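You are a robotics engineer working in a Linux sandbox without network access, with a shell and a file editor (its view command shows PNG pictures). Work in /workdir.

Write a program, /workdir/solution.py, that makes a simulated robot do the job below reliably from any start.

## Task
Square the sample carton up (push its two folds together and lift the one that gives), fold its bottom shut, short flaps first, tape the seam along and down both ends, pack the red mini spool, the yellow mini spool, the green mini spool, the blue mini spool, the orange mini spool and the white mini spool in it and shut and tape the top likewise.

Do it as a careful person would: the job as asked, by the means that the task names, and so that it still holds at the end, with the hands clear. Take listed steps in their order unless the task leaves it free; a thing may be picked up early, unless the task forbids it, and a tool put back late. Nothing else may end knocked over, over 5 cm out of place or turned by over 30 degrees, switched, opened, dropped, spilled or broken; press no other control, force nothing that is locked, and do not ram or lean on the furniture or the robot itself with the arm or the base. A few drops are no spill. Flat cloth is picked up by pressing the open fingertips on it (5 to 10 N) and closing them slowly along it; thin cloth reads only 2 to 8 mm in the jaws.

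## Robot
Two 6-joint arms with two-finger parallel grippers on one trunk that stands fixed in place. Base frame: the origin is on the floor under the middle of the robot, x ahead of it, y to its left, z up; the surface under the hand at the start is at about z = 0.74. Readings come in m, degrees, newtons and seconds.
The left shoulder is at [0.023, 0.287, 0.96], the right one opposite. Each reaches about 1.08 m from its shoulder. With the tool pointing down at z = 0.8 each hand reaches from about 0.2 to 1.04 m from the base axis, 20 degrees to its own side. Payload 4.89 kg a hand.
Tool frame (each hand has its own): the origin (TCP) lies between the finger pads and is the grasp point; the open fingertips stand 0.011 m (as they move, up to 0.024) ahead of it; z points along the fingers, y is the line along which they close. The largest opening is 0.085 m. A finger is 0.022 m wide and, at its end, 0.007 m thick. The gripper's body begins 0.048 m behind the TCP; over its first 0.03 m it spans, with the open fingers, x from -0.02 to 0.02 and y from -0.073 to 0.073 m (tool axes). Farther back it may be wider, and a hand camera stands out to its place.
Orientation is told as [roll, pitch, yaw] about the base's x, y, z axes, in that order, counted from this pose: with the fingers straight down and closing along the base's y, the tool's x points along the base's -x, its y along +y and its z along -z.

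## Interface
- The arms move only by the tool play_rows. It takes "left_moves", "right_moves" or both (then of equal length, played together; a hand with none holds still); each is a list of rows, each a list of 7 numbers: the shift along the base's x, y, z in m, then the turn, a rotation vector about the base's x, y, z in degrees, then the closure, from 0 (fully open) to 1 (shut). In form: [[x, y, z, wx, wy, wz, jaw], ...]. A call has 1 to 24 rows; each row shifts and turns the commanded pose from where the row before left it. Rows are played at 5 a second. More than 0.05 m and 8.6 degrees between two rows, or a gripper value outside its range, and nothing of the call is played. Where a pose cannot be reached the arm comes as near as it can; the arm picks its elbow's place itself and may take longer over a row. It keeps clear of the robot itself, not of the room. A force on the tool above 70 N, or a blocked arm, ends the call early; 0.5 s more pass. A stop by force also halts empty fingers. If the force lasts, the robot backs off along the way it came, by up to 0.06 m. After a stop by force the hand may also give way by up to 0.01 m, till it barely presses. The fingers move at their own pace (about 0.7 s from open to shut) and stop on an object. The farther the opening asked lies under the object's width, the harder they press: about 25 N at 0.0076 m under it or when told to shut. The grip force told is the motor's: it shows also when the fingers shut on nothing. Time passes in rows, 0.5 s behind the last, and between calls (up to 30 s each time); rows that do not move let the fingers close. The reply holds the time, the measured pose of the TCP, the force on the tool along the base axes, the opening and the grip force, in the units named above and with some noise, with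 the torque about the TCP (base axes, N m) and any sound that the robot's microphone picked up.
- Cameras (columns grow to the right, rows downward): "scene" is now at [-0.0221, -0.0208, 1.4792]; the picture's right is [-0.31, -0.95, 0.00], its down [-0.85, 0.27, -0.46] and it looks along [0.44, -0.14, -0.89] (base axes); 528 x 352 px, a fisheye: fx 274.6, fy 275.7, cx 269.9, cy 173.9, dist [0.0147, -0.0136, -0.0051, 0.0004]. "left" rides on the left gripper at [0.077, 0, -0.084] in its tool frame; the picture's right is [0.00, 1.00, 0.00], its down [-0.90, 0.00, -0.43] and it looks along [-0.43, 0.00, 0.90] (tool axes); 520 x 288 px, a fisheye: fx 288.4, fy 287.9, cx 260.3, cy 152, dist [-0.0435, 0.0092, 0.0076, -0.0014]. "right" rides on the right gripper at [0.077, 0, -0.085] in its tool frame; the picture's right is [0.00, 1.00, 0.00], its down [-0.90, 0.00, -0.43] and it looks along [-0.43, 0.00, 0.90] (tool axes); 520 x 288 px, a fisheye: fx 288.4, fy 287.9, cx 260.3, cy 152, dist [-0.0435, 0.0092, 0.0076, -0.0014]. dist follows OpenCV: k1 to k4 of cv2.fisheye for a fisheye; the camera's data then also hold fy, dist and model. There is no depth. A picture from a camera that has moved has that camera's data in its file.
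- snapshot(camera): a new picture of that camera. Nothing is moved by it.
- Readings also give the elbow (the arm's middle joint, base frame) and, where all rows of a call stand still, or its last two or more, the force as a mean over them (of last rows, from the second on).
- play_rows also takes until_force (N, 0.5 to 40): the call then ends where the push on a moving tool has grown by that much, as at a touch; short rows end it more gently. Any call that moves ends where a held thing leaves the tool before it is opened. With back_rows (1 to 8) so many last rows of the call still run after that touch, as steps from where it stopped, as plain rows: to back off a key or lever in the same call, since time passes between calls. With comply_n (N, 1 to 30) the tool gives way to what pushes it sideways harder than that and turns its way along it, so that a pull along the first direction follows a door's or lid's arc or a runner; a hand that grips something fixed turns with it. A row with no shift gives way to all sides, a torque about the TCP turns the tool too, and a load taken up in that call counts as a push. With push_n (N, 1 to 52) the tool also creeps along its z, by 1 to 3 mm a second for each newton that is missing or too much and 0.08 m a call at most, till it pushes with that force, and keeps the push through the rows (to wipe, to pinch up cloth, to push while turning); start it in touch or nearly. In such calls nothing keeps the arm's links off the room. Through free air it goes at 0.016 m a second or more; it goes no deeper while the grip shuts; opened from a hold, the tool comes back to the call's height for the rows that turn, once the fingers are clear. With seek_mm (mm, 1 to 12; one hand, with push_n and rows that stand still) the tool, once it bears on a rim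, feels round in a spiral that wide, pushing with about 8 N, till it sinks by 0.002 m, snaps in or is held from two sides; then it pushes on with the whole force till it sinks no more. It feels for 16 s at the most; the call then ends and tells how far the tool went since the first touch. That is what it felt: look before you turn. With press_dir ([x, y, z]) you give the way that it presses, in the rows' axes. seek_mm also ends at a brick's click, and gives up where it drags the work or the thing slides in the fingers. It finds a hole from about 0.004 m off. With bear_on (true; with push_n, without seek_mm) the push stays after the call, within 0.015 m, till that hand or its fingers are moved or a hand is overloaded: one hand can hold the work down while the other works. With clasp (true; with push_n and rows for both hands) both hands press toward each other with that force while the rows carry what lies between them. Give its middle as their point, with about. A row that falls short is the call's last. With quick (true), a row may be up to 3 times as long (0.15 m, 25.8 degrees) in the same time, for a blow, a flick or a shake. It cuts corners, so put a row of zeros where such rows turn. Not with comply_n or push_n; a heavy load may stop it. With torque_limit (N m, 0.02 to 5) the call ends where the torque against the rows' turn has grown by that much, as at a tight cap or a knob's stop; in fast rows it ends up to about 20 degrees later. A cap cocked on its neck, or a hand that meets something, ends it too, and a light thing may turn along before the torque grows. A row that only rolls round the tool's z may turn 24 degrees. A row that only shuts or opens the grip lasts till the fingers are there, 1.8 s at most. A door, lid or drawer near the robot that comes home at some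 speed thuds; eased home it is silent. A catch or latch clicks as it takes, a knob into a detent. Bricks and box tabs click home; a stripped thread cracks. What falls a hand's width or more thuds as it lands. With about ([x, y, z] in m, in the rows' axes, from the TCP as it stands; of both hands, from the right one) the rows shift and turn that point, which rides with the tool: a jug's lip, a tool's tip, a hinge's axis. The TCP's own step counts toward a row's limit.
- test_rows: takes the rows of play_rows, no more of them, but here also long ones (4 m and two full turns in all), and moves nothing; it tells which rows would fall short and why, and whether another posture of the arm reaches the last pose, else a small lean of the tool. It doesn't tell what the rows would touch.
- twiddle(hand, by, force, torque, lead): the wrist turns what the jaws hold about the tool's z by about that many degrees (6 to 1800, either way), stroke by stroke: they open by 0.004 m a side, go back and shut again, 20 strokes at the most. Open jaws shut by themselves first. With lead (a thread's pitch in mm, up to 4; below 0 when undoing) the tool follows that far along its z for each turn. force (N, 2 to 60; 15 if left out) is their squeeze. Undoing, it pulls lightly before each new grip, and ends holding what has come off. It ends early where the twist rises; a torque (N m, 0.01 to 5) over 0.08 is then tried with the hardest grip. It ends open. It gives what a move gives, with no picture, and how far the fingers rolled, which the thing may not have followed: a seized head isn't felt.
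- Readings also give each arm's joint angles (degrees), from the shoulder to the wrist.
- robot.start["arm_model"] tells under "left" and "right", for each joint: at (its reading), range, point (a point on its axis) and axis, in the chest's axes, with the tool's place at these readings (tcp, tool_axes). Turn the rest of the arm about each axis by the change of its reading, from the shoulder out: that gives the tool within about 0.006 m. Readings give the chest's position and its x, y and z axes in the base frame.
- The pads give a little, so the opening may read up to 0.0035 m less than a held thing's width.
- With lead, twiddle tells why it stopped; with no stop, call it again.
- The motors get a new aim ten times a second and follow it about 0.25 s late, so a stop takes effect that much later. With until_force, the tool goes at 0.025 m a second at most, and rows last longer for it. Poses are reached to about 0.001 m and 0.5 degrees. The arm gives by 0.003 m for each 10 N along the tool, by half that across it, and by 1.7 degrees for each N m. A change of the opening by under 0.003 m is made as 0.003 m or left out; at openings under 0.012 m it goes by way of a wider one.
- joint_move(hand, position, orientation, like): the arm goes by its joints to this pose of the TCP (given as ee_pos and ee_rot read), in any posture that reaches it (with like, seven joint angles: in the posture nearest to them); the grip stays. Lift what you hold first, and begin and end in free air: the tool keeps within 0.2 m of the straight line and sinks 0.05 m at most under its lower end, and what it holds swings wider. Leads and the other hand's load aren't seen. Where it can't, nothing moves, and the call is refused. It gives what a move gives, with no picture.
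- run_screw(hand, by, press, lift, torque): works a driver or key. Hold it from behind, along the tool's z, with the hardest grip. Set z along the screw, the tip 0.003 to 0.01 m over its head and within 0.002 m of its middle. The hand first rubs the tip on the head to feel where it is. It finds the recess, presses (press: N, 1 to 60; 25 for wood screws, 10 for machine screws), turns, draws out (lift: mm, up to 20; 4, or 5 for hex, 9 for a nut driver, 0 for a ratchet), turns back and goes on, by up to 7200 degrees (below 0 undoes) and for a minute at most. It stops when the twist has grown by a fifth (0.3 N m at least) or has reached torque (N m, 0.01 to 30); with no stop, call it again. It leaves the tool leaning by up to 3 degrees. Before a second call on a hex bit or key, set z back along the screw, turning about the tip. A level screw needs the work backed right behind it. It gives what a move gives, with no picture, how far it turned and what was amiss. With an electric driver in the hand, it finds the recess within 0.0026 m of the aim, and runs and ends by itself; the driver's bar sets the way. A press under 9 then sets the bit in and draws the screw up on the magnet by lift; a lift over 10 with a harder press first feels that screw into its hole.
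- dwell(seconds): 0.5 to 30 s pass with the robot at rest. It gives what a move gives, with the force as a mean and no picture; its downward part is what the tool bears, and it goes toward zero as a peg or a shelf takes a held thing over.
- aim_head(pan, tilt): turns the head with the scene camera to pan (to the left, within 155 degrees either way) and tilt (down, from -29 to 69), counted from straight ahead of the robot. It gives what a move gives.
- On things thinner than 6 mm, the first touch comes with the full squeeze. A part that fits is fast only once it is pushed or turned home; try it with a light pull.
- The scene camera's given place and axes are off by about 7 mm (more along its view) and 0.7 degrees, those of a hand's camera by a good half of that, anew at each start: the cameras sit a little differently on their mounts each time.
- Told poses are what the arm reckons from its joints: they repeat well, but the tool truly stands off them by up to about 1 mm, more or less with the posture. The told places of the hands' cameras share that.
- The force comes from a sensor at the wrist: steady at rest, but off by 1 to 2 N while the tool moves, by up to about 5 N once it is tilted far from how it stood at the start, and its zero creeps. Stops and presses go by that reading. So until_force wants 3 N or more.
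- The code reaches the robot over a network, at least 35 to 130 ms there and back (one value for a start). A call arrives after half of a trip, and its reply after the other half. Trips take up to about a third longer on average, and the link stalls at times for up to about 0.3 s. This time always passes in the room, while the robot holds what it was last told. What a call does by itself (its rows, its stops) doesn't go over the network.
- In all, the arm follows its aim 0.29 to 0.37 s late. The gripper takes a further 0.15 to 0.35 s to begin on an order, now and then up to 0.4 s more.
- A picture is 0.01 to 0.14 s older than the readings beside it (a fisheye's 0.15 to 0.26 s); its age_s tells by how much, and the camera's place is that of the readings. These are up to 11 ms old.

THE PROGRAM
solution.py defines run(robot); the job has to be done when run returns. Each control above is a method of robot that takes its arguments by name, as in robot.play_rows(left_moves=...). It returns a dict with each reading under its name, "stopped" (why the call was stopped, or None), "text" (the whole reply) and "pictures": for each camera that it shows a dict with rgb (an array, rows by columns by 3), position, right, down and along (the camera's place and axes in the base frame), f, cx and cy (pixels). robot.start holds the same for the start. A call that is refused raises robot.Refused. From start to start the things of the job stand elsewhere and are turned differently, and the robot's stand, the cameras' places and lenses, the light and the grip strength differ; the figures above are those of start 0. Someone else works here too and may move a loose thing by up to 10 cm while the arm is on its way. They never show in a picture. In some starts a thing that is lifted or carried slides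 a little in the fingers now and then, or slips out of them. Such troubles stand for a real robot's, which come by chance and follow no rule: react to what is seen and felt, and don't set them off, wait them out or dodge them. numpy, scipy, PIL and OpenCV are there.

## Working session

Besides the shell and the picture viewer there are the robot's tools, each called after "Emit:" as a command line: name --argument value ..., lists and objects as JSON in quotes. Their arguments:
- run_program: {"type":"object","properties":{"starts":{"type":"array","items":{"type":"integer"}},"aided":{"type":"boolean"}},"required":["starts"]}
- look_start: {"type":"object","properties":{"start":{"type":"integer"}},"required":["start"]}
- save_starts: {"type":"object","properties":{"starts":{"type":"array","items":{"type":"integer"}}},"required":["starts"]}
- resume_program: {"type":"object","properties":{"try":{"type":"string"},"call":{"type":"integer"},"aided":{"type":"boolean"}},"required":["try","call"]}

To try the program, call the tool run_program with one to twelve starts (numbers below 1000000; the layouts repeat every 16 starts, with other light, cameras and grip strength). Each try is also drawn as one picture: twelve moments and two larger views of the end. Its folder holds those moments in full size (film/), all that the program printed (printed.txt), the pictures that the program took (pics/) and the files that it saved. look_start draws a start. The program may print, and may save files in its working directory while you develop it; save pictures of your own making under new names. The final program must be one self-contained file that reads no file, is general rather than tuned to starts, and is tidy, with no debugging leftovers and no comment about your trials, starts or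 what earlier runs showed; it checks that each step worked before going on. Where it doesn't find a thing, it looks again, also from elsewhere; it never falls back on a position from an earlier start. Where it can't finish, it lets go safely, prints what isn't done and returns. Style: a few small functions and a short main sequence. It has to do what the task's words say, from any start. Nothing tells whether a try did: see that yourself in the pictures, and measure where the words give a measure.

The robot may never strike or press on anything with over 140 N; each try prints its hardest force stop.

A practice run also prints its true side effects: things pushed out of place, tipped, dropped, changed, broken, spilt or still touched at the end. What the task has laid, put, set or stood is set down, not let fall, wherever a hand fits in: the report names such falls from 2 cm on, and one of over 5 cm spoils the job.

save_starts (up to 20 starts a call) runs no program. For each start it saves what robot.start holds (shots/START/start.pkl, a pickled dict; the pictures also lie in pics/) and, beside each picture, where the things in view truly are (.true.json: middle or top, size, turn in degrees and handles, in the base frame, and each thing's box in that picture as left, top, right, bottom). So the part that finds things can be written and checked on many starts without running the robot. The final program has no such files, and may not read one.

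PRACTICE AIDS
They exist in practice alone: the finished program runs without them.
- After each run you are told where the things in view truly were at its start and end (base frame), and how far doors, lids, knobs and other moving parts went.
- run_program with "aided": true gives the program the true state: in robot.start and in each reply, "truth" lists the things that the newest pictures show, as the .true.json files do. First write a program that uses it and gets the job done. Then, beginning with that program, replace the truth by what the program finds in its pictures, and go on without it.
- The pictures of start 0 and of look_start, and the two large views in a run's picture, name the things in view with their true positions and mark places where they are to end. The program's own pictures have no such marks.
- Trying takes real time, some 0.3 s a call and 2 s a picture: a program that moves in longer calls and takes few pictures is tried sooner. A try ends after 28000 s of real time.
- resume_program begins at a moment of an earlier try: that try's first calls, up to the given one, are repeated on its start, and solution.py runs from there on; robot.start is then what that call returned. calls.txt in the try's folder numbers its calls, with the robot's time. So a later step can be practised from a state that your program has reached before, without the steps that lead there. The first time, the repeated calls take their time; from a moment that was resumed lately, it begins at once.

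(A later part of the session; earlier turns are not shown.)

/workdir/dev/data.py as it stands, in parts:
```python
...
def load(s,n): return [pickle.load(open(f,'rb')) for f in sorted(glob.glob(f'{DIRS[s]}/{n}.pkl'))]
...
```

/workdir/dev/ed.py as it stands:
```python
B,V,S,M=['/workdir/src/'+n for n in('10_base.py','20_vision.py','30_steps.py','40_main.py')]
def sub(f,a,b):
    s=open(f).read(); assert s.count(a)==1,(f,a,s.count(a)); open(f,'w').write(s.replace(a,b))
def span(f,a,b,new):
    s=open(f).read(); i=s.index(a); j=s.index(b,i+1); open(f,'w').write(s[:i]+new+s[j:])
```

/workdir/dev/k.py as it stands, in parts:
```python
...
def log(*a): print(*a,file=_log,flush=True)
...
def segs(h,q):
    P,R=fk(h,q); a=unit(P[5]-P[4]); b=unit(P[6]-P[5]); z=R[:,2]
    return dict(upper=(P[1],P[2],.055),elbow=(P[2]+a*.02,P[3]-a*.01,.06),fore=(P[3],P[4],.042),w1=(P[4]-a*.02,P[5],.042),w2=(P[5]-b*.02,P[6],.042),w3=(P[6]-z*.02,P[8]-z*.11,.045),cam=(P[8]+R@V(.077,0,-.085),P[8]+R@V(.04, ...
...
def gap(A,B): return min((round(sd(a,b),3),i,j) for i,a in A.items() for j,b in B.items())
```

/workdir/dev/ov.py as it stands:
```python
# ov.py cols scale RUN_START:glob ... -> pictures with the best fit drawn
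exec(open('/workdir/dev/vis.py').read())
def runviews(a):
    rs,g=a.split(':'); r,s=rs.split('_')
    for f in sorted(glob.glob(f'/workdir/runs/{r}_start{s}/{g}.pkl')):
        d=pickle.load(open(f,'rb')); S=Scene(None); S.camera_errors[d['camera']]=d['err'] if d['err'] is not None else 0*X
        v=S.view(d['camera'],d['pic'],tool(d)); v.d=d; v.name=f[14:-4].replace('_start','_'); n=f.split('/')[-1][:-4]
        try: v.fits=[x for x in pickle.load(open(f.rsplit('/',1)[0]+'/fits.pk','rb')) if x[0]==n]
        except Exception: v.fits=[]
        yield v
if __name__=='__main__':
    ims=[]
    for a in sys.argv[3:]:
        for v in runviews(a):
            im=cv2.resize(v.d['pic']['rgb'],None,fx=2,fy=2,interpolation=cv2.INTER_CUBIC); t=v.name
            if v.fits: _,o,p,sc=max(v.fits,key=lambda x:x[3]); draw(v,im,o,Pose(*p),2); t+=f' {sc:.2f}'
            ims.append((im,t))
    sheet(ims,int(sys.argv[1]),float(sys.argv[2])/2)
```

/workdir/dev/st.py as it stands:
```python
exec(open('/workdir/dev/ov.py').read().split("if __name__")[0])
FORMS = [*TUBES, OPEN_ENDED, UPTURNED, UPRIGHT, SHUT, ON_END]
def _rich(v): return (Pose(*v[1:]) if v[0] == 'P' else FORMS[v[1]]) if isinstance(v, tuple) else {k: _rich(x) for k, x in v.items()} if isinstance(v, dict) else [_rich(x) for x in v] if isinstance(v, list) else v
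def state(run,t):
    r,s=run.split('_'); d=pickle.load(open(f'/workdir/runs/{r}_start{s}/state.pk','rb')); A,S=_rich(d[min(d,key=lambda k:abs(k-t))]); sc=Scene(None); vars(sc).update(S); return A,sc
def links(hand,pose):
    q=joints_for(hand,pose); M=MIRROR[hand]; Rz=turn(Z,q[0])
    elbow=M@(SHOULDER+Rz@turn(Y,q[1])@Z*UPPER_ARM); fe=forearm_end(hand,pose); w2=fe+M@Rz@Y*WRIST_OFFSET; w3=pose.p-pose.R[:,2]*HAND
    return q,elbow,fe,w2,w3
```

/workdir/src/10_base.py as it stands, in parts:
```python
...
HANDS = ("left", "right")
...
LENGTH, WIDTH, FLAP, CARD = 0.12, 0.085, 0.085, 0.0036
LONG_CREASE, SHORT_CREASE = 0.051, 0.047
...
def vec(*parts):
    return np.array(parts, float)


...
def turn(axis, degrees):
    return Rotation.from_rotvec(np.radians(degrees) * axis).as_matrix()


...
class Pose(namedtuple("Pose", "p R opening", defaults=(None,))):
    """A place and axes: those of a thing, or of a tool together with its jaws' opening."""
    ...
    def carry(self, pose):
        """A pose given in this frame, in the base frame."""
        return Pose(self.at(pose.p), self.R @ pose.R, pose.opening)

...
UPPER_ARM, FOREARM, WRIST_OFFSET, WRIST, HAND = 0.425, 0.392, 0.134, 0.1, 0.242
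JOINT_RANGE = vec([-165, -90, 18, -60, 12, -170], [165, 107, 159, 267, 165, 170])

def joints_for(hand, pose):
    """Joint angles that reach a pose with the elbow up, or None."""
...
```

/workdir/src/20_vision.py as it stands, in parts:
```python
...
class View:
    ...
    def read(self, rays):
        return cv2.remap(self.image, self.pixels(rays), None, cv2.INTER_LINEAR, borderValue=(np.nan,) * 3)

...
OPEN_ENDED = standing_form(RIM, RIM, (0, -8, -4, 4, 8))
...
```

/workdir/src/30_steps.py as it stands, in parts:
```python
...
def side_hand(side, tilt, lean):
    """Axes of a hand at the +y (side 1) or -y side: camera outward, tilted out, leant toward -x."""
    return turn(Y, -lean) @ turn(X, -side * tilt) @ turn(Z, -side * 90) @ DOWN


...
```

Emit:
resume_program --try "054_start133" --call 272

```text
start 133: the program ran to its end; ended at 793 s after 48 calls; force stops 0; side effects: none; picture: runs/058_start133/film.png
truly, at the start (base frame, m): sample carton middle [0.706, -0.094, 0.742], turned -122.0 degrees; mini spool middle [0.668, 0.34, 0.759], turned 159.0 degrees; sample carton inside top [0.668, -0.071, 0.828], turned -122.0 degrees; mini spool middle [0.62, 0.213, 0.759], turned 60.0 degrees; mini spool middle [0.535, 0.026, 0.759], turned 92.0 degrees; mini spool middle [0.573, 0.12, 0.759], turned 180.0 degrees; mini spool middle [0.76, 0.13, 0.759], turned -64.0 degrees; mini spool middle [0.756, 0.321, 0.759], turned 179.0 degrees; sample carton left wall middle [0.725, -0.065, 0.749], turned to 2.0 degrees (shut 90.0, open 0.0); sample carton back wall middle [0.617, -0.239, 0.752], turned to 178.0 degrees (shut 90.0, open 0.0); sample carton front bottom flap middle [0.626, -0.045, 0.742], turned to 0.0 degrees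 (shut 90.0, open 0.0); sample carton left bottom flap middle [0.648, -0.017, 0.749], turned to 0.0 degrees (shut 90.0, open 0.0); sample carton back bottom flap middle [0.537, -0.19, 0.752], turned to 0.0 degrees (shut 90.0, open 0.0); sample carton front top flap middle [0.786, -0.144, 0.742], turned to 0.0 degrees (shut 90.0, open 0.0); sample carton left top flap middle [0.801, -0.112, 0.749], turned to 0.0 degrees (shut 90.0, open 0.0); sample carton back top flap middle [0.697, -0.288, 0.752], turned to 0.0 degrees (shut 90.0, open 0.0)
truly, at the end (base frame, m): sample carton middle [0.609, -0.224, 0.792], turned 145.0 degrees; mini spool middle [0.695, -0.225, 0.766], turned 77.0 degrees; mini spool middle [0.734, -0.165, 0.766], turned 73.0 degrees; mini spool middle [0.576, 0.278, 0.759], turned 33.0 degrees; sample carton front top flap middle [0.609, -0.224, 0.886], turned to -0.2 degrees (shut 90.0, open 0.0); sample carton right top flap middle [0.561, -0.085, 0.882], turned to 0.5 degrees (shut 90.0, open 0.0); sample carton right wall middle [0.56, -0.085, 0.792], turned to 91.7 degrees (shut 90.0, open 0.0); sample carton back top flap middle [0.712, -0.085, 0.886], turned to 1.0 degrees (shut 90.0, open 0.0); sample carton back wall middle [0.712, -0.084, 0.792], turned to 88.3 degrees (shut 90.0, open 0.0); sample carton left top flap middle [0.761, -0.224, 0.882], turned to -0.0 degrees (shut 90.0, open 0.0); red tape gun middle [0.686, -0.598, 0.769], turned 11.0 degrees; sample carton left wall middle [0.761, -0.224, 0.792], turned to 91.7 degrees (shut 90.0, open 0.0)
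truly, parts that move: sample carton left wall turns from 90 (shut) to 0 (open) degrees: 2 at the start, 2 to 132.2 on the way, 91.7 at the end; sample carton back wall turns from 90 (shut) to 0 (open) degrees: 178 at the start, 47.8 to 178 on the way, 88.3 at the end; sample carton front bottom flap turns from 90 (shut) to 0 (open) degrees: 0 at the start, -1.5 to 90.3 on the way, 90.2 at the end; sample carton left bottom flap turns from 90 (shut) to 0 (open) degrees: 0 at the start, 0 to 90.4 on the way, 89.9 at the end; sample carton back bottom flap turns from 90 (shut) to 0 (open) degrees: 0 at the start, 0 to 90.3 on the way, 90.2 at the end; sample carton front top flap turns from 90 (shut) to 0 (open) degrees: 0 at the start, -0.8 to 1.6 on the way, -0.2 at the end; sample carton left top flap turns from 90 (shut) to 0 (open) degrees: 0 at the start, 0 to 0 on the way, -0 at the end; sample carton back top flap turns from 90 (shut) to 0 (open) degrees: 0 at the start, 0 to 2.5 on the way, 1 at the end
le: left hand out of reach, approached as far as the arm can: row 1 (row 1: the arm would meet the robot's body; short by 0.008 m and 0.0 degrees)
Trouble: left hand out of reach, approached as far as the arm can: row 1 (row 1: the arm would meet the robot's body; short by 0.034 m and 0.0 degrees)
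Trouble: left hand out of reach, approached as far as the arm can: row 1 (row 1: the arm would meet the robot's body; short by 0.012 m and 0.0 degrees)
Trouble: left hand out of reach, approached as far as the arm can: row 1 (row 1: the arm would meet the robot's body; short by 0.012 m and 0.0 degrees)
Trouble: left hand out of reach, approached as far as the arm can: row 1 (row 1: the arm would meet the robot's body; short by 0.037 m and 0.0 degrees)
Trouble: left hand out of reach, approached as far as the arm can: row 1 (row 1: the arm would meet the robot's body; short by 0.012 m and 0.0 degrees)
Trouble: left hand out of reach, approached as far as the arm can: row 1 (row 1: the arm would meet the robot's body; short by 0.012 m and 0.0 degrees)
Trouble: left hand out of reach, approached as far as the arm can: row 1 (row 1: the arm would meet the robot's body; short by 0.037 m and 0.0 degrees)
Trouble: left hand out of reach, approached as far as the arm can: row 1 (row 1: the arm would meet the robot's body; short by 0.012 m and 0.0 degrees)
Trouble: left hand out of reach, approached as far as the arm can: row 1 (row 1: the arm would meet the robot's body; short by 0.012 m and 0.0 degrees)
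Trouble: left hand out of reach, approached as far as the arm can: row 1 (row 1: the arm would meet the robot's body; short by 0.037 m and 0.0 degrees)
Trouble: left hand out of reach, approached as far as the arm can: row 1 (row 1: the arm would meet the robot's body; short by 0.012 m and 0.0 degrees)
Trouble: left hand out of reach, approached as far as the arm can: row 1 (row 1: the arm would meet the robot's body; short by 0.012 m and 0.0 degrees)
Trouble: left hand out of reach, approached as far as the arm can: row 1 (row 1: the arm would meet the robot's body; short by 0.037 m and 0.0 degrees)
Trouble: left hand out of reach, approached as far as the arm can: row 1 (row 1: the arm would meet the robot's body; short by 0.012 m and 0.0 degrees)
Trouble: left hand out of reach, approached as far as the arm can: row 1 (row 1: the arm would meet the robot's body; short by 0.012 m and 0.0 degrees)
left to do ['pack the white spool', 'fold the top shut', 'tape the top']
```

```bash
cd /workdir && grep -v "^    fit" runs/058_start133/log.txt | cut -c1-230 | head -40; head -c 900 runs/058_start133/printed.txt
```

```text
state from /workdir/runs/054_start133/state.pk
## pack the white spool 713.0
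715.9 look_at.st r[569 -156 1181] e[0 1 0] F[0 -1 0] o85 
  # p001_find_carton 
    new cells 32
719.1 spool.pa r[501 -450 1080] e[1 -1 0] F[0 0 0] o85 
722.5 survey.tr l[520 20 1100] e[0 0 0] F[0 0 0] o85 
  # p002_survey 
725.1 survey.tr l[630 201 1100] e[0 1 0] F[0 -1 0] o85 
  # p003_survey 
727.5 survey.tr l[740 99 1099] e[0 -1 -1] F[0 0 0] o85 
  # p004_survey 
740.1 hover.tr l[791 349 843] e[0 0 1] F[0 0 1] o85 
  # p005_spool_under 
743.5 hover.tr l[789 355 842] e[0 0 0] F[0 0 1] o85 
745.9 grip_spoo. l[788 355 767] e[0 0 0] F[0 0 1] o74 
748.1 grip_spoo.gr l[788 355 767] e[0 0 0] F[0 0 1] o54 
756.9 set_down.tr l[577 281 819] e[0 1 0] F[1 1 0] o54 
759.4 set_down. l[577 279 768] e[0 -1 -1] F[1 1 0] o54 
760.8 set_down.re l[577 279 768] e[0 -1 -1] F[1 1 1] o74 
762.1 set_down.sh l[577 280 838] e[-1 0 0] F[1 1 0] o74 
  !! 762.1 Trouble('the white spool lay on its side')
763.3 let_go.gr l[577 280 839] e[0 0 0] F[1 1 0] o82 
764.7 let_go. l[558 258 854] e[0 0 0] F[1 1 0] o82 
766.5 let_go.gr l[559 258 854] e[0 0 0] F[1 1 0] o85 
767.5 let_go. l[556 254 856] e[0 0 0] F[0 1 0] o85 
## pack the white spool 767.5
768.5 find_cart.pa l[556 254 859] e[0 0 0] F[1 1 0] o85 
  !! 768.5 Trouble("left hand out of reach, approached as far as the arm can: row 1 (row 1: the arm would meet the robot's body; short by 0.034 m and 0.0 degrees)")
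769.5 let_go.gr l[556 254 859] e[0 0 0] F[1 1 0] o85 
770.6 let_go. l[556 254 859] e[0 0 0] F[1 1 0] o85 
771.6 let_go.gr l[556 254 859] e[0 0 0] F[1 1 0] o85 
772.6 let_go. l[556 254 859] e[0 0 0] F[0 0 0] o85 
## pack the white spool 772.6
773.6 find_cart.pa l[556 254 859] e[0 0 0] F[0 1 0] o85 
  !! 773.6 Trouble("left hand out of reach, approached as far as the arm can: row 1 (row 1: the arm would meet the robot's body; short by 0.037 m and 0.0 degrees)")
774.7 let_go.gr l[556 254 859] e[0 0 0] F[0 1 0] o85 
775.8 let_go. l[556 254 859] e[0 0 0] F[0 1 0] o85 
776.8 let_go.gr l[556 254 859] e[0 0 0] F[0 1 0] o85 
777.9 let_go. l[556 254 859] e[0 0 0] F[1 1 0] o85 
Trouble: the white spool lay on its side
Trouble: left hand out of reach, approached as far as the arm can: row 3 (row 3: the arm would meet the robot's body; short by 0.005 m and 0.0 degrees)
Trouble: left hand out of reach, approached as far as the arm can: row 1 (row 1: the arm would meet the robot's body; short by 0.008 m and 0.0 degrees)
Trouble: left hand out of reach, approached as far as the arm can: row 1 (row 1: the arm would meet the robot's body; short by 0.034 m and 0.0 degrees)
Trouble: left hand out of reach, approached as far as the arm can: row 1 (row 1: the arm would meet the robot's body; short by 0.012 m and 0.0 degrees)
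Trouble: left hand out of reach, approached as far as the arm can: row 1 (row 1: the arm would meet the robot's body; short by 0.012 m and 0.0 degrees)
Trouble: left hand out of reach, approached as far as the arm can: row 1 (row 1: the arm would meet
```

View /workdir/runs/058_start133/film.png

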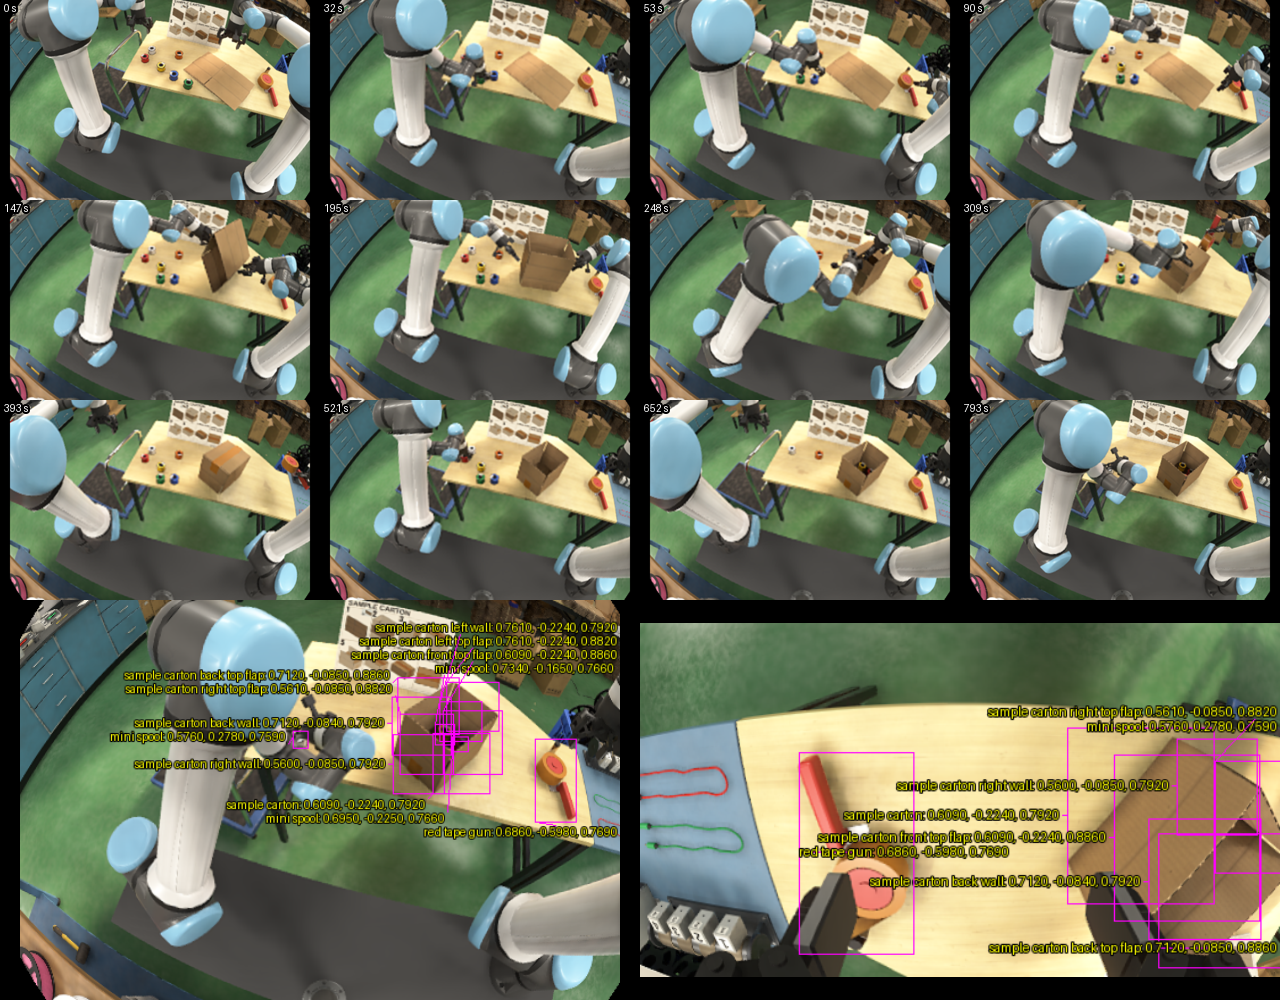

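```bash
cd /workdir && cat > /tmp/f3.py <<'EOF'
exec(open('/workdir/dev/st.py').read())
for t in (756.9,759.4,762.1,764.7,767.5,768.5):
    A,s=state('058_133',t); p=A['told']['left']; print(t,p.p,joints_for('left',p).round())
Q=[]
for d in sorted(glob.glob('/workdir/runs/05[2-7]_*')):
    H=pickle.load(open(d+'/state.pk','rb'))
    for t,(A,_) in H.items():
        for h in HANDS:
            q=joints_for(h,_rich(A['told'][h]))
            if q is not None: Q.append((*q,t,int(d[-3:]),h=='left'))
Q=np.array(Q); print(Q[:,:6].min(0).round(),Q[:,:6].max(0).round())
for lo in range(-60,270,20):
    m=(Q[:,3]>=lo)&(Q[:,3]<lo+20)
    if m.any(): print(lo,Q[m][Q[m][:,2].argmax()].round())
EOF
python3 /tmp/f3.py; grep -n "def segs" -A16 dev/k.py | cut -c1-220
```

```text
756.9 [0.5772 0.2801 0.819 ] [  23.   44.  123.  197.  147. -124.]
759.4 [0.5772 0.2801 0.769 ] [  23.   52.  121.  203.  147. -124.]
762.1 [0.5772 0.2801 0.839 ] [  23.   41.  124.  194.  147. -124.]
764.7 [0.5585 0.2579 0.8538] [  26.   37.  125.  186.  149. -118.]
767.5 [0.5558 0.2544 0.8562] [  27.   36.  125.  185.  149. -117.]
768.5 [0.5558 0.2543 0.8592] [  27.   36.  125.  184.  149. -117.]
[ -54.  -22.   15.   42.   24. -168.] [ 50.  86. 146. 248. 140. 171.]
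40 [ -16.   49.   64.   59.   62. -114.  375.  120.    0.]
60 [ -25.   32.   81.   80.   53. -137.  136.  104.    0.]
80 [-41. -22. 114.  92.  90. -41.  32. 129.   0.]
100 [  2.   1. 110. 111.  90.   2.   0. 107.   1.]
120 [ 21. -18. 120. 126.  98.  18. 146. 131.   0.]
140 [-20.  10. 133. 153.  49. -74. 165. 101.   0.]
160 [ 24. -10. 134. 175.  82. -39. 870. 120.   0.]
180 [ 17.  -9. 138. 188.  86. -55. 285. 120.   0.]
200 [ 31.   5. 144. 217. 104. -60. 290. 120.   0.]
220 [ 30.  22. 146. 235. 103. -61. 300. 120.   0.]
240 [-27.  41. 143. 240.  48. -84. 347. 104.   0.]
157:def segs(h,q):
158-    P,R=fk(h,q); a=unit(P[5]-P[4]); b=unit(P[6]-P[5]); z=R[:,2]
159-    return dict(upper=(P[1],P[2],.055),elbow=(P[2]+a*.02,P[3]-a*.01,.06),fore=(P[3],P[4],.042),w1=(P[4]-a*.02,P[5],.042),w2=(P[5]-b*.02,P[6],.042),w3=(P[6]-z*.02,P[8]-z*.11,.045),cam=(P[8]+R@V(.077,0,-.085),P[8]+R@V(
160-def sd(s,t):
161-    k=np.linspace(0,1,15)[:,None]; A=s[0]+(s[1]-s[0])*k; B=t[0]+(t[1]-t[0])*k
162-    return np.linalg.norm(A[:,None]-B[None],axis=2).min()-s[2]-t[2]
163-def gap(A,B): return min((round(sd(a,b),3),i,j) for i,a in A.items() for j,b in B.items())
```

```bash
cd /workdir && cat > /tmp/f4.py <<'EOF'
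exec(open('/workdir/dev/st.py').read())
import k as K
def selfgap(q):
    S=K.segs('left',np.array(q,float)); return K.gap({k:S[k] for k in('upper','elbow','fore')},{k:v for k,v in S.items() if k not in('upper','elbow','fore','w1','w2')})
print(selfgap([27,36,125,184,149,-117]),selfgap([23,41,124,194,147,-124]))
for q5 in (110,120,125,130,135,140,145):
    print(q5,[min(selfgap([20,36,120,q4,q5,q6])[0] for q6 in range(-180,180,30)) for q4 in range(90,270,20)])
Q=[]
for d in sorted(glob.glob('/workdir/runs/05[2-7]_*')):
    H=pickle.load(open(d+'/state.pk','rb')); m=[]
    for t,(A,_) in H.items():
        for h in HANDS:
            q=joints_for(h,_rich(A['told'][h]))
            if q is not None and q[4]>118: m.append((q[4].round(),t,h,q.round().tolist(),selfgap(q)))
    if m: print(d[-12:],max(m))
EOF
python3 /tmp/f4.py | sed 's/np.float64//g' | cut -c1-170
```

```text
((0.033), 'fore', 'w3') ((0.035), 'fore', 'w3')
110 [(0.069), (0.069), (0.069), (0.069), (0.069), (0.069), (0.067), (0.055), (0.044)]
120 [(0.054), (0.054), (0.054), (0.054), (0.054), (0.054), (0.054), (0.053), (0.039)]
125 [(0.046), (0.046), (0.046), (0.046), (0.046), (0.046), (0.046), (0.046), (0.035)]
130 [(0.037), (0.037), (0.037), (0.037), (0.037), (0.037), (0.037), (0.037), (0.028)]
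135 [(0.027), (0.027), (0.027), (0.027), (0.027), (0.027), (0.027), (0.027), (0.018)]
140 [(0.018), (0.018), (0.018), (0.018), (0.018), (0.018), (0.018), (0.018), (0.007)]
145 [(0.008), (0.008), (0.008), (0.008), (0.008), (0.008), (0.008), (0.008), (-0.003)]
052_start100 ((126.0), 204.1, 'left', [48.0, 51.0, 90.0, 214.0, 126.0, -53.0], ((0.043), 'fore', 'cam'))
052_start101 ((123.0), 266.0, 'left', [43.0, 46.0, 102.0, 222.0, 123.0, -54.0], ((0.049), 'fore', 'cam'))
052_start102 ((119.0), 807.3, 'right', [46.0, 42.0, 125.0, 232.0, 119.0, -53.0], ((0.053), 'fore', 'w3'))
052_start103 ((120.0), 236.0, 'left', [42.0, 54.0, 83.0, 211.0, 120.0, -55.0], ((0.053), 'fore', 'cam'))
052_start104 ((127.0), 190.2, 'left', [48.0, 51.0, 89.0, 213.0, 127.0, -53.0], ((0.041), 'fore', 'cam'))
052_start105 ((126.0), 226.1, 'left', [47.0, 53.0, 86.0, 212.0, 126.0, -53.0], ((0.042), 'fore', 'cam'))
052_start106 ((120.0), 709.9, 'left', [41.0, 54.0, 106.0, 235.0, 120.0, -55.0], ((0.051), 'fore', 'w3'))
052_start107 ((121.0), 264.8, 'left', [43.0, 55.0, 80.0, 210.0, 121.0, -55.0], ((0.051), 'fore', 'cam'))
052_start108 ((125.0), 292.7, 'left', [46.0, 53.0, 86.0, 212.0, 125.0, -53.0], ((0.044), 'fore', 'cam'))
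052_start109 ((125.0), 231.4, 'left', [46.0, 53.0, 86.0, 212.0, 125.0, -53.0], ((0.044), 'fore', 'cam'))
052_start111 ((125.0), 248.0, 'left', [46.0, 49.0, 94.0, 217.0, 125.0, -53.0], ((0.044), 'fore', 'cam'))
053_start108 ((124.0), 265.5, 'left', [46.0, 53.0, 86.0, 212.0, 124.0, -53.0], ((0.045), 'fore', 'cam'))
053_start112 ((122.0), 294.5, 'left', [43.0, 55.0, 81.0, 210.0, 122.0, -54.0], ((0.05), 'fore', 'cam'))
053_start113 ((120.0), 246.7, 'left', [41.0, 52.0, 88.0, 214.0, 120.0, -55.0], ((0.054), 'fore', 'cam'))
053_start114 ((125.0), 263.7, 'left', [46.0, 53.0, 85.0, 212.0, 125.0, -53.0], ((0.045), 'fore', 'cam'))
053_start115 ((126.0), 218.4, 'left', [47.0, 51.0, 90.0, 214.0, 126.0, -53.0], ((0.042), 'fore', 'cam'))
053_start116 ((126.0), 206.9, 'left', [48.0, 50.0, 92.0, 215.0, 126.0, -53.0], ((0.043), 'fore', 'cam'))
053_start117 ((121.0), 869.5, 'left', [42.0, 55.0, 104.0, 233.0, 121.0, -55.0], ((0.051), 'fore', 'cam'))
053_start119 ((121.0), 241.2, 'left', [42.0, 55.0, 82.0, 210.0, 121.0, -55.0], ((0.052), 'fore', 'cam'))
053_start120 ((129.0), 187.7, 'left', [49.0, 51.0, 89.0, 213.0, 129.0, -52.0], ((0.037), 'fore', 'cam'))
053_start121 ((125.0), 216.2, 'left', [46.0, 53.0, 86.0, 212.0, 125.0, -53.0], ((0.044), 'fore', 'cam'))
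053_start122 ((122.0), 803.9, 'right', [49.0, 29.0, 129.0, 223.0, 122.0, -52.0], ((0.05), 'fore', 'cam'))
054_start123 ((122.0), 299.5, 'left', [43.0, 55.0, 81.0, 209.0, 122.0, -54.0], ((0.049), 'fore', 'cam'))
054_start124 ((125.0), 254.6, 'left', [47.0, 52.0, 87.0, 213.0, 125.0, -53.0], ((0.044), 'fore', 'cam'))
054_start125 ((125.0), 233.2, 'left', [46.0, 53.0, 86.0, 212.0, 125.0, -53.0], ((0.045), 'fore', 'cam'))
054_start127 ((125.0), 235.3, 'left', [46.0, 49.0, 94.0, 217.0, 125.0, -53.0], ((0.044), 'fore', 'cam'))
054_start128 ((121.0), 301.7, 'left', [43.0, 55.0, 80.0, 210.0, 121.0, -55.0], ((0.051), 'fore', 'cam'))
054_start130 ((124.0), 261.9, 'left', [46.0, 52.0, 87.0, 213.0, 124.0, -54.0], ((0.046), 'fore', 'cam'))
054_start131 ((127.0), 228.2, 'left', [48.0, 50.0, 91.0, 215.0, 127.0, -53.0], ((0.041), 'fore', 'cam'))
054_start132 ((126.0), 201.8, 'left', [47.0, 50.0, 92.0, 215.0, 126.0, -53.0], ((0.042), 'fore', 'cam'))
054_start133 ((120.0), 255.2, 'left', [42.0, 45.0, 104.0, 223.0, 120.0, -55.0], ((0.053), 'fore', 'cam'))
056_start104 ((138.0), 39.8, 'left', [35.0, 41.0, 90.0, 114.0, 138.0, -68.0], ((0.031), 'fore', 'cam'))
056_start106 ((140.0), 39.2, 'left', [37.0, 35.0, 111.0, 149.0, 140.0, -95.0], ((0.042), 'fore', 'w3'))
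056_start111 ((140.0), 153.4, 'left', [31.0, 61.0, 55.0, 114.0, 140.0, -88.0], ((0.042), 'fore', 'w3'))
056_start132 ((140.0), 80.2, 'left', [32.0, 77.0, 22.0, 97.0, 140.0, -88.0], ((0.042), 'fore', 'w3'))
057_start111 ((131.0), 360.1, 'left', [30.0, 32.0, 103.0, 144.0, 131.0, -103.0], ((0.052), 'fore', 'w3'))
```

```bash
cd /workdir && python3 - <<'EOF'
exec(open('/workdir/dev/ed.py').read())
sub(B,'[165, 107, 159, 267, 165, 170]','[165, 107, 159, 267, 132, 170]')
EOF
grep -B4 -A2 "^187.7" runs/053_start120/log.txt | cut -c1-150; grep -B1 -A1 "^803.9" runs/053_start122/log.txt | cut -c1-150
cat > /tmp/f5.py <<'EOF'
exec(open('/workdir/dev/st.py').read())
import k as K
def selfgap(q):
    S=K.segs('left',np.array(q,float)); return K.gap({k:S[k] for k in('upper','elbow','fore')},{k:v for k,v in S.items() if k not in('upper','elbow','fore','w1','w2')})
def pinch(box,angle,tilt=62):
    place = vec(WIDTH, LENGTH - 0.01, LONG_CREASE) + turn(Y, -angle) @ vec(CARD / 2, 0, 0.068)
    return box.carry(Pose(place, side_hand(1, tilt, angle), 0))
for d in sorted(glob.glob('/workdir/runs/05[2-4]_*')):
    L=open(d+'/log.txt').read(); o=[]
    for t in re.findall(r'^(\S+) fold_shor.tr',L,re.M):
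        _,s=state(d[-12:].replace('start',''),float(t)); b=s.carton; q=joints_for('left',pinch(b,60)); pl=s.work if s.form is OPEN_ENDED else s.packing
        o.append(f'{b.p[:2].round(2)} d{np.round((b.p-pl.p)[:2]*1000)} h{b.heading:.1f} q5 {q[4]:.0f} g{selfgap(q)[0]:.3f}')
    print(d[-3:],*o)
EOF
python3 /tmp/f5.py
```

```text
175.6 fold_long. l[626 -119 996] e[-1 0 1] F[-2 -2 1] o40 
177.1 fold_long.gr l[626 -118 996] e[-1 1 1] F[-4 -1 1] o3 
180.2 fold_long. l[592 -168 963] e[-2 1 1] F[-4 -2 1] o4 
182.6 fold_long. r[603 -353 1011] e[1 1 0] F[0 0 0] o85 
187.7 fold_long. r[686 -300 941] e[0 2 4] F[-3 3 10] o86 
189.6 fold_long. l[608 -147 987] e[0 0 0] F[-2 -5 1] o3 
190.9 fold_long.gr l[608 -147 987] e[0 1 1] F[-2 -3 1] o20 
100 [ 0.67 -0.25] d[ 15. -17.] h54.7 q5 126 g0.043 [ 0.66 -0.2 ] d[ 1. -7.] h54.5 q5 124 g0.047
101 [ 0.67 -0.17] d[ 14. -15.] h55.9 q5 123 g0.049 [ 0.66 -0.16] d[ 0. -3.] h54.7 q5 121 g0.051
102 [ 0.71 -0.15] d[ 15. -17.] h55.6 q5 118 g0.057 [ 0.69 -0.14] d[ 0. -4.] h54.8 q5 117 g0.053
103 [ 0.75 -0.23] d[ 10. -10.] h54.5 q5 120 g0.053 [ 0.73 -0.1 ] d[-8.  1.] h55.5 q5 113 g0.054
104 [ 0.67 -0.25] d[ 13. -12.] h55.2 q5 127 g0.041 [ 0.66 -0.2 ] d[ 1. -2.] h54.7 q5 124 g0.047
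105 [ 0.7  -0.25] d[ 10. -13.] h55.8 q5 126 g0.042 [ 0.69 -0.17] d[-2. -3.] h54.7 q5 120 g0.054
106 [ 0.67 -0.15] d[ 14. -13.] h55.3 q5 120 g0.053 [ 0.66 -0.14] d[-2.  0.] h54.8 q5 120 g0.051
107 [ 0.75 -0.25] d[ 11. -11.] h54.7 q5 121 g0.051 [ 0.73 -0.11] d[-5.  1.] h55.3 q5 113 g0.054
108 [ 0.7  -0.25] d[ 12. -12.] h55.2 q5 125 g0.044
109 [ 0.7  -0.25] d[ 11. -13.] h55.2 q5 125 g0.044 [ 0.69 -0.17] d[-1. -3.] h54.7 q5 119 g0.054
110 [ 0.75 -0.19] d[ 15. -14.] h54.8 q5 118 g0.058 [ 0.73 -0.11] d[-1. -1.] h55.0 q5 113 g0.054
111 [ 0.67 -0.22] d[12. -9.] h55.2 q5 125 g0.044 [ 0.66 -0.2 ] d[-2.  0.] h55.2 q5 124 g0.045
108 [ 0.7  -0.25] d[ 12. -14.] h54.7 q5 124 g0.045 [ 0.69 -0.17] d[-1. -3.] h54.7 q5 119 g0.054
112 [ 0.74 -0.25] d[ 10. -10.] h54.8 q5 122 g0.050 [ 0.73 -0.11] d[-2. -0.] h54.8 q5 113 g0.054
113 [ 0.74 -0.21] d[  8. -11.] h55.0 q5 120 g0.054 [ 0.73 -0.12] d[-4. -3.] h55.2 q5 113 g0.054
114 [ 0.71 -0.25] d[ 11. -13.] h55.0 q5 125 g0.045 [ 0.7  -0.16] d[ 1. -5.] h54.3 q5 118 g0.054
115 [ 0.68 -0.24] d[ 22. -18.] h55.3 q5 126 g0.042 [ 0.66 -0.2 ] d[-0. -2.] h55.0 q5 124 g0.046
116 [ 0.67 -0.24] d[ 10. -12.] h54.7 q5 126 g0.043 [ 0.66 -0.2 ] d[ 1. -5.] h54.8 q5 124 g0.046
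117 [ 0.67 -0.17] d[ 15. -12.] h55.2 q5 121 g0.051 [ 0.66 -0.16] d[-1. -1.] h55.0 q5 121 g0.051
118 [ 0.7  -0.15] d[ 11. -14.] h55.0 q5 118 g0.058 [ 0.69 -0.14] d[-0. -5.] h54.7 q5 117 g0.053
119 [ 0.75 -0.24] d[ 15. -13.] h54.7 q5 121 g0.052 [ 0.74 -0.11] d[-1. -1.] h54.7 q5 112 g0.054
120 [ 0.67 -0.25] d[ 10. -12.] h56.2 q5 129 g0.037 [ 0.66 -0.2 ] d[-5. -2.] h55.7 q5 125 g0.043
121 [ 0.7  -0.25] d[ 11. -12.] h55.2 q5 125 g0.044 [ 0.69 -0.16] d[-1. -2.] h54.8 q5 119 g0.054
122 [ 0.67 -0.15] d[ 14. -11.] h54.7 q5 119 g0.055 [ 0.66 -0.14] d[ 0. -1.] h54.5 q5 119 g0.051
123 [ 0.75 -0.25] d[ 11. -11.] h55.3 q5 122 g0.049 [ 0.73 -0.11] d[-1. -2.] h54.7 q5 112 g0.054
124 [ 0.69 -0.25] d[  6. -12.] h54.7 q5 125 g0.044 [ 0.69 -0.17] d[-1. -6.] h55.0 q5 120 g0.052
125 [ 0.7  -0.25] d[ 13. -10.] h55.2 q5 125 g0.045 [ 0.69 -0.16] d[-1. -1.] h54.8 q5 119 g0.054
126 [ 0.75 -0.19] d[ 13. -10.] h54.7 q5 117 g0.059 [ 0.73 -0.11] d[-2.  0.] h54.8 q5 112 g0.054
127 [ 0.67 -0.22] d[ 12. -10.] h55.2 q5 125 g0.044 [ 0.66 -0.2 ] d[-2.  0.] h54.8 q5 124 g0.046
128 [ 0.75 -0.25] d[ 12. -11.] h54.5 q5 121 g0.051 [ 0.74 -0.11] d[-1. -1.] h55.2 q5 113 g0.054
129
130 [ 0.7  -0.25] d[10. -9.] h54.7 q5 124 g0.046 [ 0.69 -0.16] d[-1. -1.] h55.0 q5 120 g0.054
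131 [ 0.67 -0.24] d[ 13. -12.] h55.6 q5 127 g0.041 [ 0.66 -0.2 ] d[-1. -1.] h55.0 q5 124 g0.046
132 [ 0.67 -0.24] d[ 12. -12.] h55.0 q5 126 g0.042 [ 0.66 -0.2 ] d[-0. -3.] h54.3 q5 123 g0.047
133 [ 0.67 -0.16] d[ 9. -9.] h54.4 q5 120 g0.053
134 [ 0.71 -0.14] d[ 12. -13.] h54.7 q5 116 g0.059 [ 0.69 -0.13] d[ 0. -1.] h54.8 q5 116 g0.053
```

```bash
cd /workdir && dev/build t10; timeout 500 python3 dev/dry.py 2>&1 | cut -c1-300
```

```text
0 831.0 ml-30 ml0 ml0 ml-50 mr-140/-45 G G pl-90 pl-10 pl-30/25 pl-20 pl0 pl-50 pl0 G {'ton up/lead1:l': [30, 85, 14, 130, 94, -69]} 
1 770.0 ml-50 ml10 G G pl0 pl0 pl0 pl-10 pl0 pl0 G {} 
2 785.0 ml10 ml-30 G G pl0 pl-40 pl0 pl0 pl0 pl0 G {'tom up/quarter_turn.tr:l:trolley': (0.01, 'w1')} 
3 754.0 ml0 ml40 G pl0 pl0 pl0 pl0 pl0 pl0 G {} 
4 746.0 ml0 G pl0 pl0 pl0 pl0 pl0 pl0 G {} 
5 775.0 ml0 ml-30 G G pl0 pl0 pl-20 pl0 pl0 pl0 G {} 
6 749.0 ml0 ml0 G pl0 pl0 pl0 pl0 pl0 pl0 G {'tom up/quarter_turn.tr:l:trolley': (0.014, 'w1')} 
7 785.0 mr-140/-45 ml-30 G pl0 pl0 pl20 pl-40/25 pl0 pl-10 pl-40 G {} 
8 733.0 G pl0 pl0 pl-20 pl0 pl-10 pl0 G {} 
9 755.0 ml-30 ml-30 G pl-30 pl0 pl0 pl0 pl-30 pl0 G {} 
10 754.0 ml-10 ml0 G pl0 pl0 pl0 pl0 pl0 pl0 G {'bottom/tape_seam.tr:gun-box': 0.023, 'he top/tape_seam.tr:gun-box': 0.023} 
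11 803.0 ml0 ml-40 ml0 ml0 G G pl0 pl-30 pl0 pl0 pl-40 pl-40 G {'tom up/quarter_turn.tr:l:trolley': (0.011, 'w1')} 
12 802.0 ml0 ml30 ml0 G G pl0 pl0 pl0 pl0 pl0 pl0 G {'tom up/quarter_turn.tr:l:trolley': (0.012, 'w1')} 
13 775.0 ml0 G G pl30 pl0 pl0 pl0 pl-20 pl0 G {} 
14 764.0 ml-50 ml-60 G pl0 pl0 pl0 pl0 pl0 pl10/25 pl0 G {} 
15 775.0 ml0 ml0 G G pl0 pl0 pl0 pl0 pl0 pl0 G {'tom up/quarter_turn.tr:l:trolley': (0.012, 'w1')} 
```

Emit:
resume_program --try "054_start133" --call 272

```text
start 133: the program ran to its end; ended at 1013 s after 122 calls; force stops 0; side effects: none; picture: runs/059_start133/film.png
truly, at the start (base frame, m): sample carton middle [0.706, -0.094, 0.742], turned -122.0 degrees; mini spool middle [0.668, 0.34, 0.759], turned 159.0 degrees; sample carton inside top [0.668, -0.071, 0.828], turned -122.0 degrees; mini spool middle [0.62, 0.213, 0.759], turned 60.0 degrees; mini spool middle [0.535, 0.026, 0.759], turned 92.0 degrees; mini spool middle [0.573, 0.12, 0.759], turned 180.0 degrees; mini spool middle [0.76, 0.13, 0.759], turned -64.0 degrees; mini spool middle [0.756, 0.321, 0.759], turned 179.0 degrees; sample carton left wall middle [0.725, -0.065, 0.749], turned to 2.0 degrees (shut 90.0, open 0.0); sample carton back wall middle [0.617, -0.239, 0.752], turned to 178.0 degrees (shut 90.0, open 0.0); sample carton front bottom flap middle [0.626, -0.045, 0.742], turned to 0.0 degrees (shut 90.0, open 0.0); sample carton left bottom flap middle [0.648, -0.017, 0.749], turned to 0.0 degrees (shut 90.0, open 0.0); sample carton back bottom flap middle [0.537, -0.19, 0.752], turned to 0.0 degrees (shut 90.0, open 0.0); sample carton front top flap middle [0.786, -0.144, 0.742], turned to 0.0 degrees (shut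 90.0, open 0.0); sample carton left top flap middle [0.801, -0.112, 0.749], turned to 0.0 degrees (shut 90.0, open 0.0); sample carton back top flap middle [0.697, -0.288, 0.752], turned to 0.0 degrees (shut 90.0, open 0.0)
truly, at the end (base frame, m): sample carton middle [0.608, -0.226, 0.792], turned 145.0 degrees; sample carton front top flap middle [0.632, -0.19, 0.843], turned to 90.2 degrees (shut 90.0, open 0.0); red tape gun middle [0.686, -0.51, 0.769], turned 12.0 degrees; sample carton right top flap middle [0.593, -0.112, 0.839], turned to 90.0 degrees (shut 90.0, open 0.0); sample carton back top flap middle [0.686, -0.121, 0.843], turned to 90.3 degrees (shut 90.0, open 0.0)
truly, parts that move: sample carton left wall turns from 90 (shut) to 0 (open) degrees: 2 at the start, 2 to 91.7 on the way, 91.5 at the end; sample carton back wall turns from 90 (shut) to 0 (open) degrees: 178 at the start, 88.3 to 178 on the way, 88.5 at the end; sample carton front bottom flap turns from 90 (shut) to 0 (open) degrees: 0 at the start, 0 to 90.2 on the way, 90 at the end; sample carton left bottom flap turns from 90 (shut) to 0 (open) degrees: 0 at the start, 0 to 89.9 on the way, 89.7 at the end; sample carton back bottom flap turns from 90 (shut) to 0 (open) degrees: 0 at the start, 0 to 90.2 on the way, 90 at the end; sample carton front top flap turns from 90 (shut) to 0 (open) degrees: 0 at the start, -0.2 to 90.3 on the way, 90.2 at the end; sample carton left top flap turns from 90 (shut) to 0 (open) degrees: 0 at the start, 0 to 90 on the way, 90 at the end; sample carton back top flap turns from 90 (shut) to 0 (open) degrees: 0 at the start, 0 to 90.3 on the way, 90.3 at the end
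Trouble: the white spool lay on its side
left to do []
```

```bash
cd /workdir && dev/build t6 && cat dev/tp.py | cut -c1-260 && python3 dev/tp.py 054 123 124 125 127 128 130 131 132 134
```

```text
# tp.py RUN start... : unfolded far wall | lid | near wall, from the last check of bottom and top
__name__='x'
exec(open('/workdir/dev/ov.py').read())
rows=[]; k=.001
for st in sys.argv[2:]:
    L=open(f'/workdir/runs/{sys.argv[1]}_start{st}/log.txt').read(); row=[]
    for which in ('bottom','top'):
        secs=[x for x in L.split('## ')[1:] if x.startswith('tape the '+which) and 'check_tape' in x]
        if not secs: row.append(np.zeros((110,470,3),np.uint8)); continue
        sec=secs[-1]; m=re.findall(r'fit box \[(.*?)\] h(\S+)',sec)[-1]; p=vec(*m[0].split()); box=level(p,p[2],float(m[1]))
        vr,vl=[next(runviews(f'{sys.argv[1]}_{st}:{n}')) for n in re.findall(r'p\d+_check_tape',sec)[:2]]
        s,w=np.meshgrid((np.arange(470)-235)*k,(np.arange(110)-55)*k); E=LENGTH+CARD
        P=box.at(np.stack([w,np.clip(s,-E,E),LID-np.maximum(0,np.abs(s)-E)],-1))
        im=np.where((s<.06)[...,None],rect(vr,P),rect(vl,P)).copy()
        for d in (0,.05):
            for g in (1,-1): x=int(235+g*(E+d)/k); cv2.line(im,(x,0),(x,14),(0,0,255))
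        cv2.putText(im,st+' '+which,(190,14),0,.45,(0,0,255)); row.append(im)
    rows.append(np.hstack(row))
if len(rows)>4:
    rows+=[rows[0]*0]*(len(rows)%2); im=cv2.resize(np.hstack([np.vstack(rows[::2]),np.vstack(rows[1::2])]),None,fx=.82,fy=.82,interpolation=cv2.INTER_AREA)
else: im=cv2.resize(np.vstack(rows),None,fx=1.4,fy=1.4)
cv2.imwrite('/workdir/pics/v.png',im[...,::-1])
```

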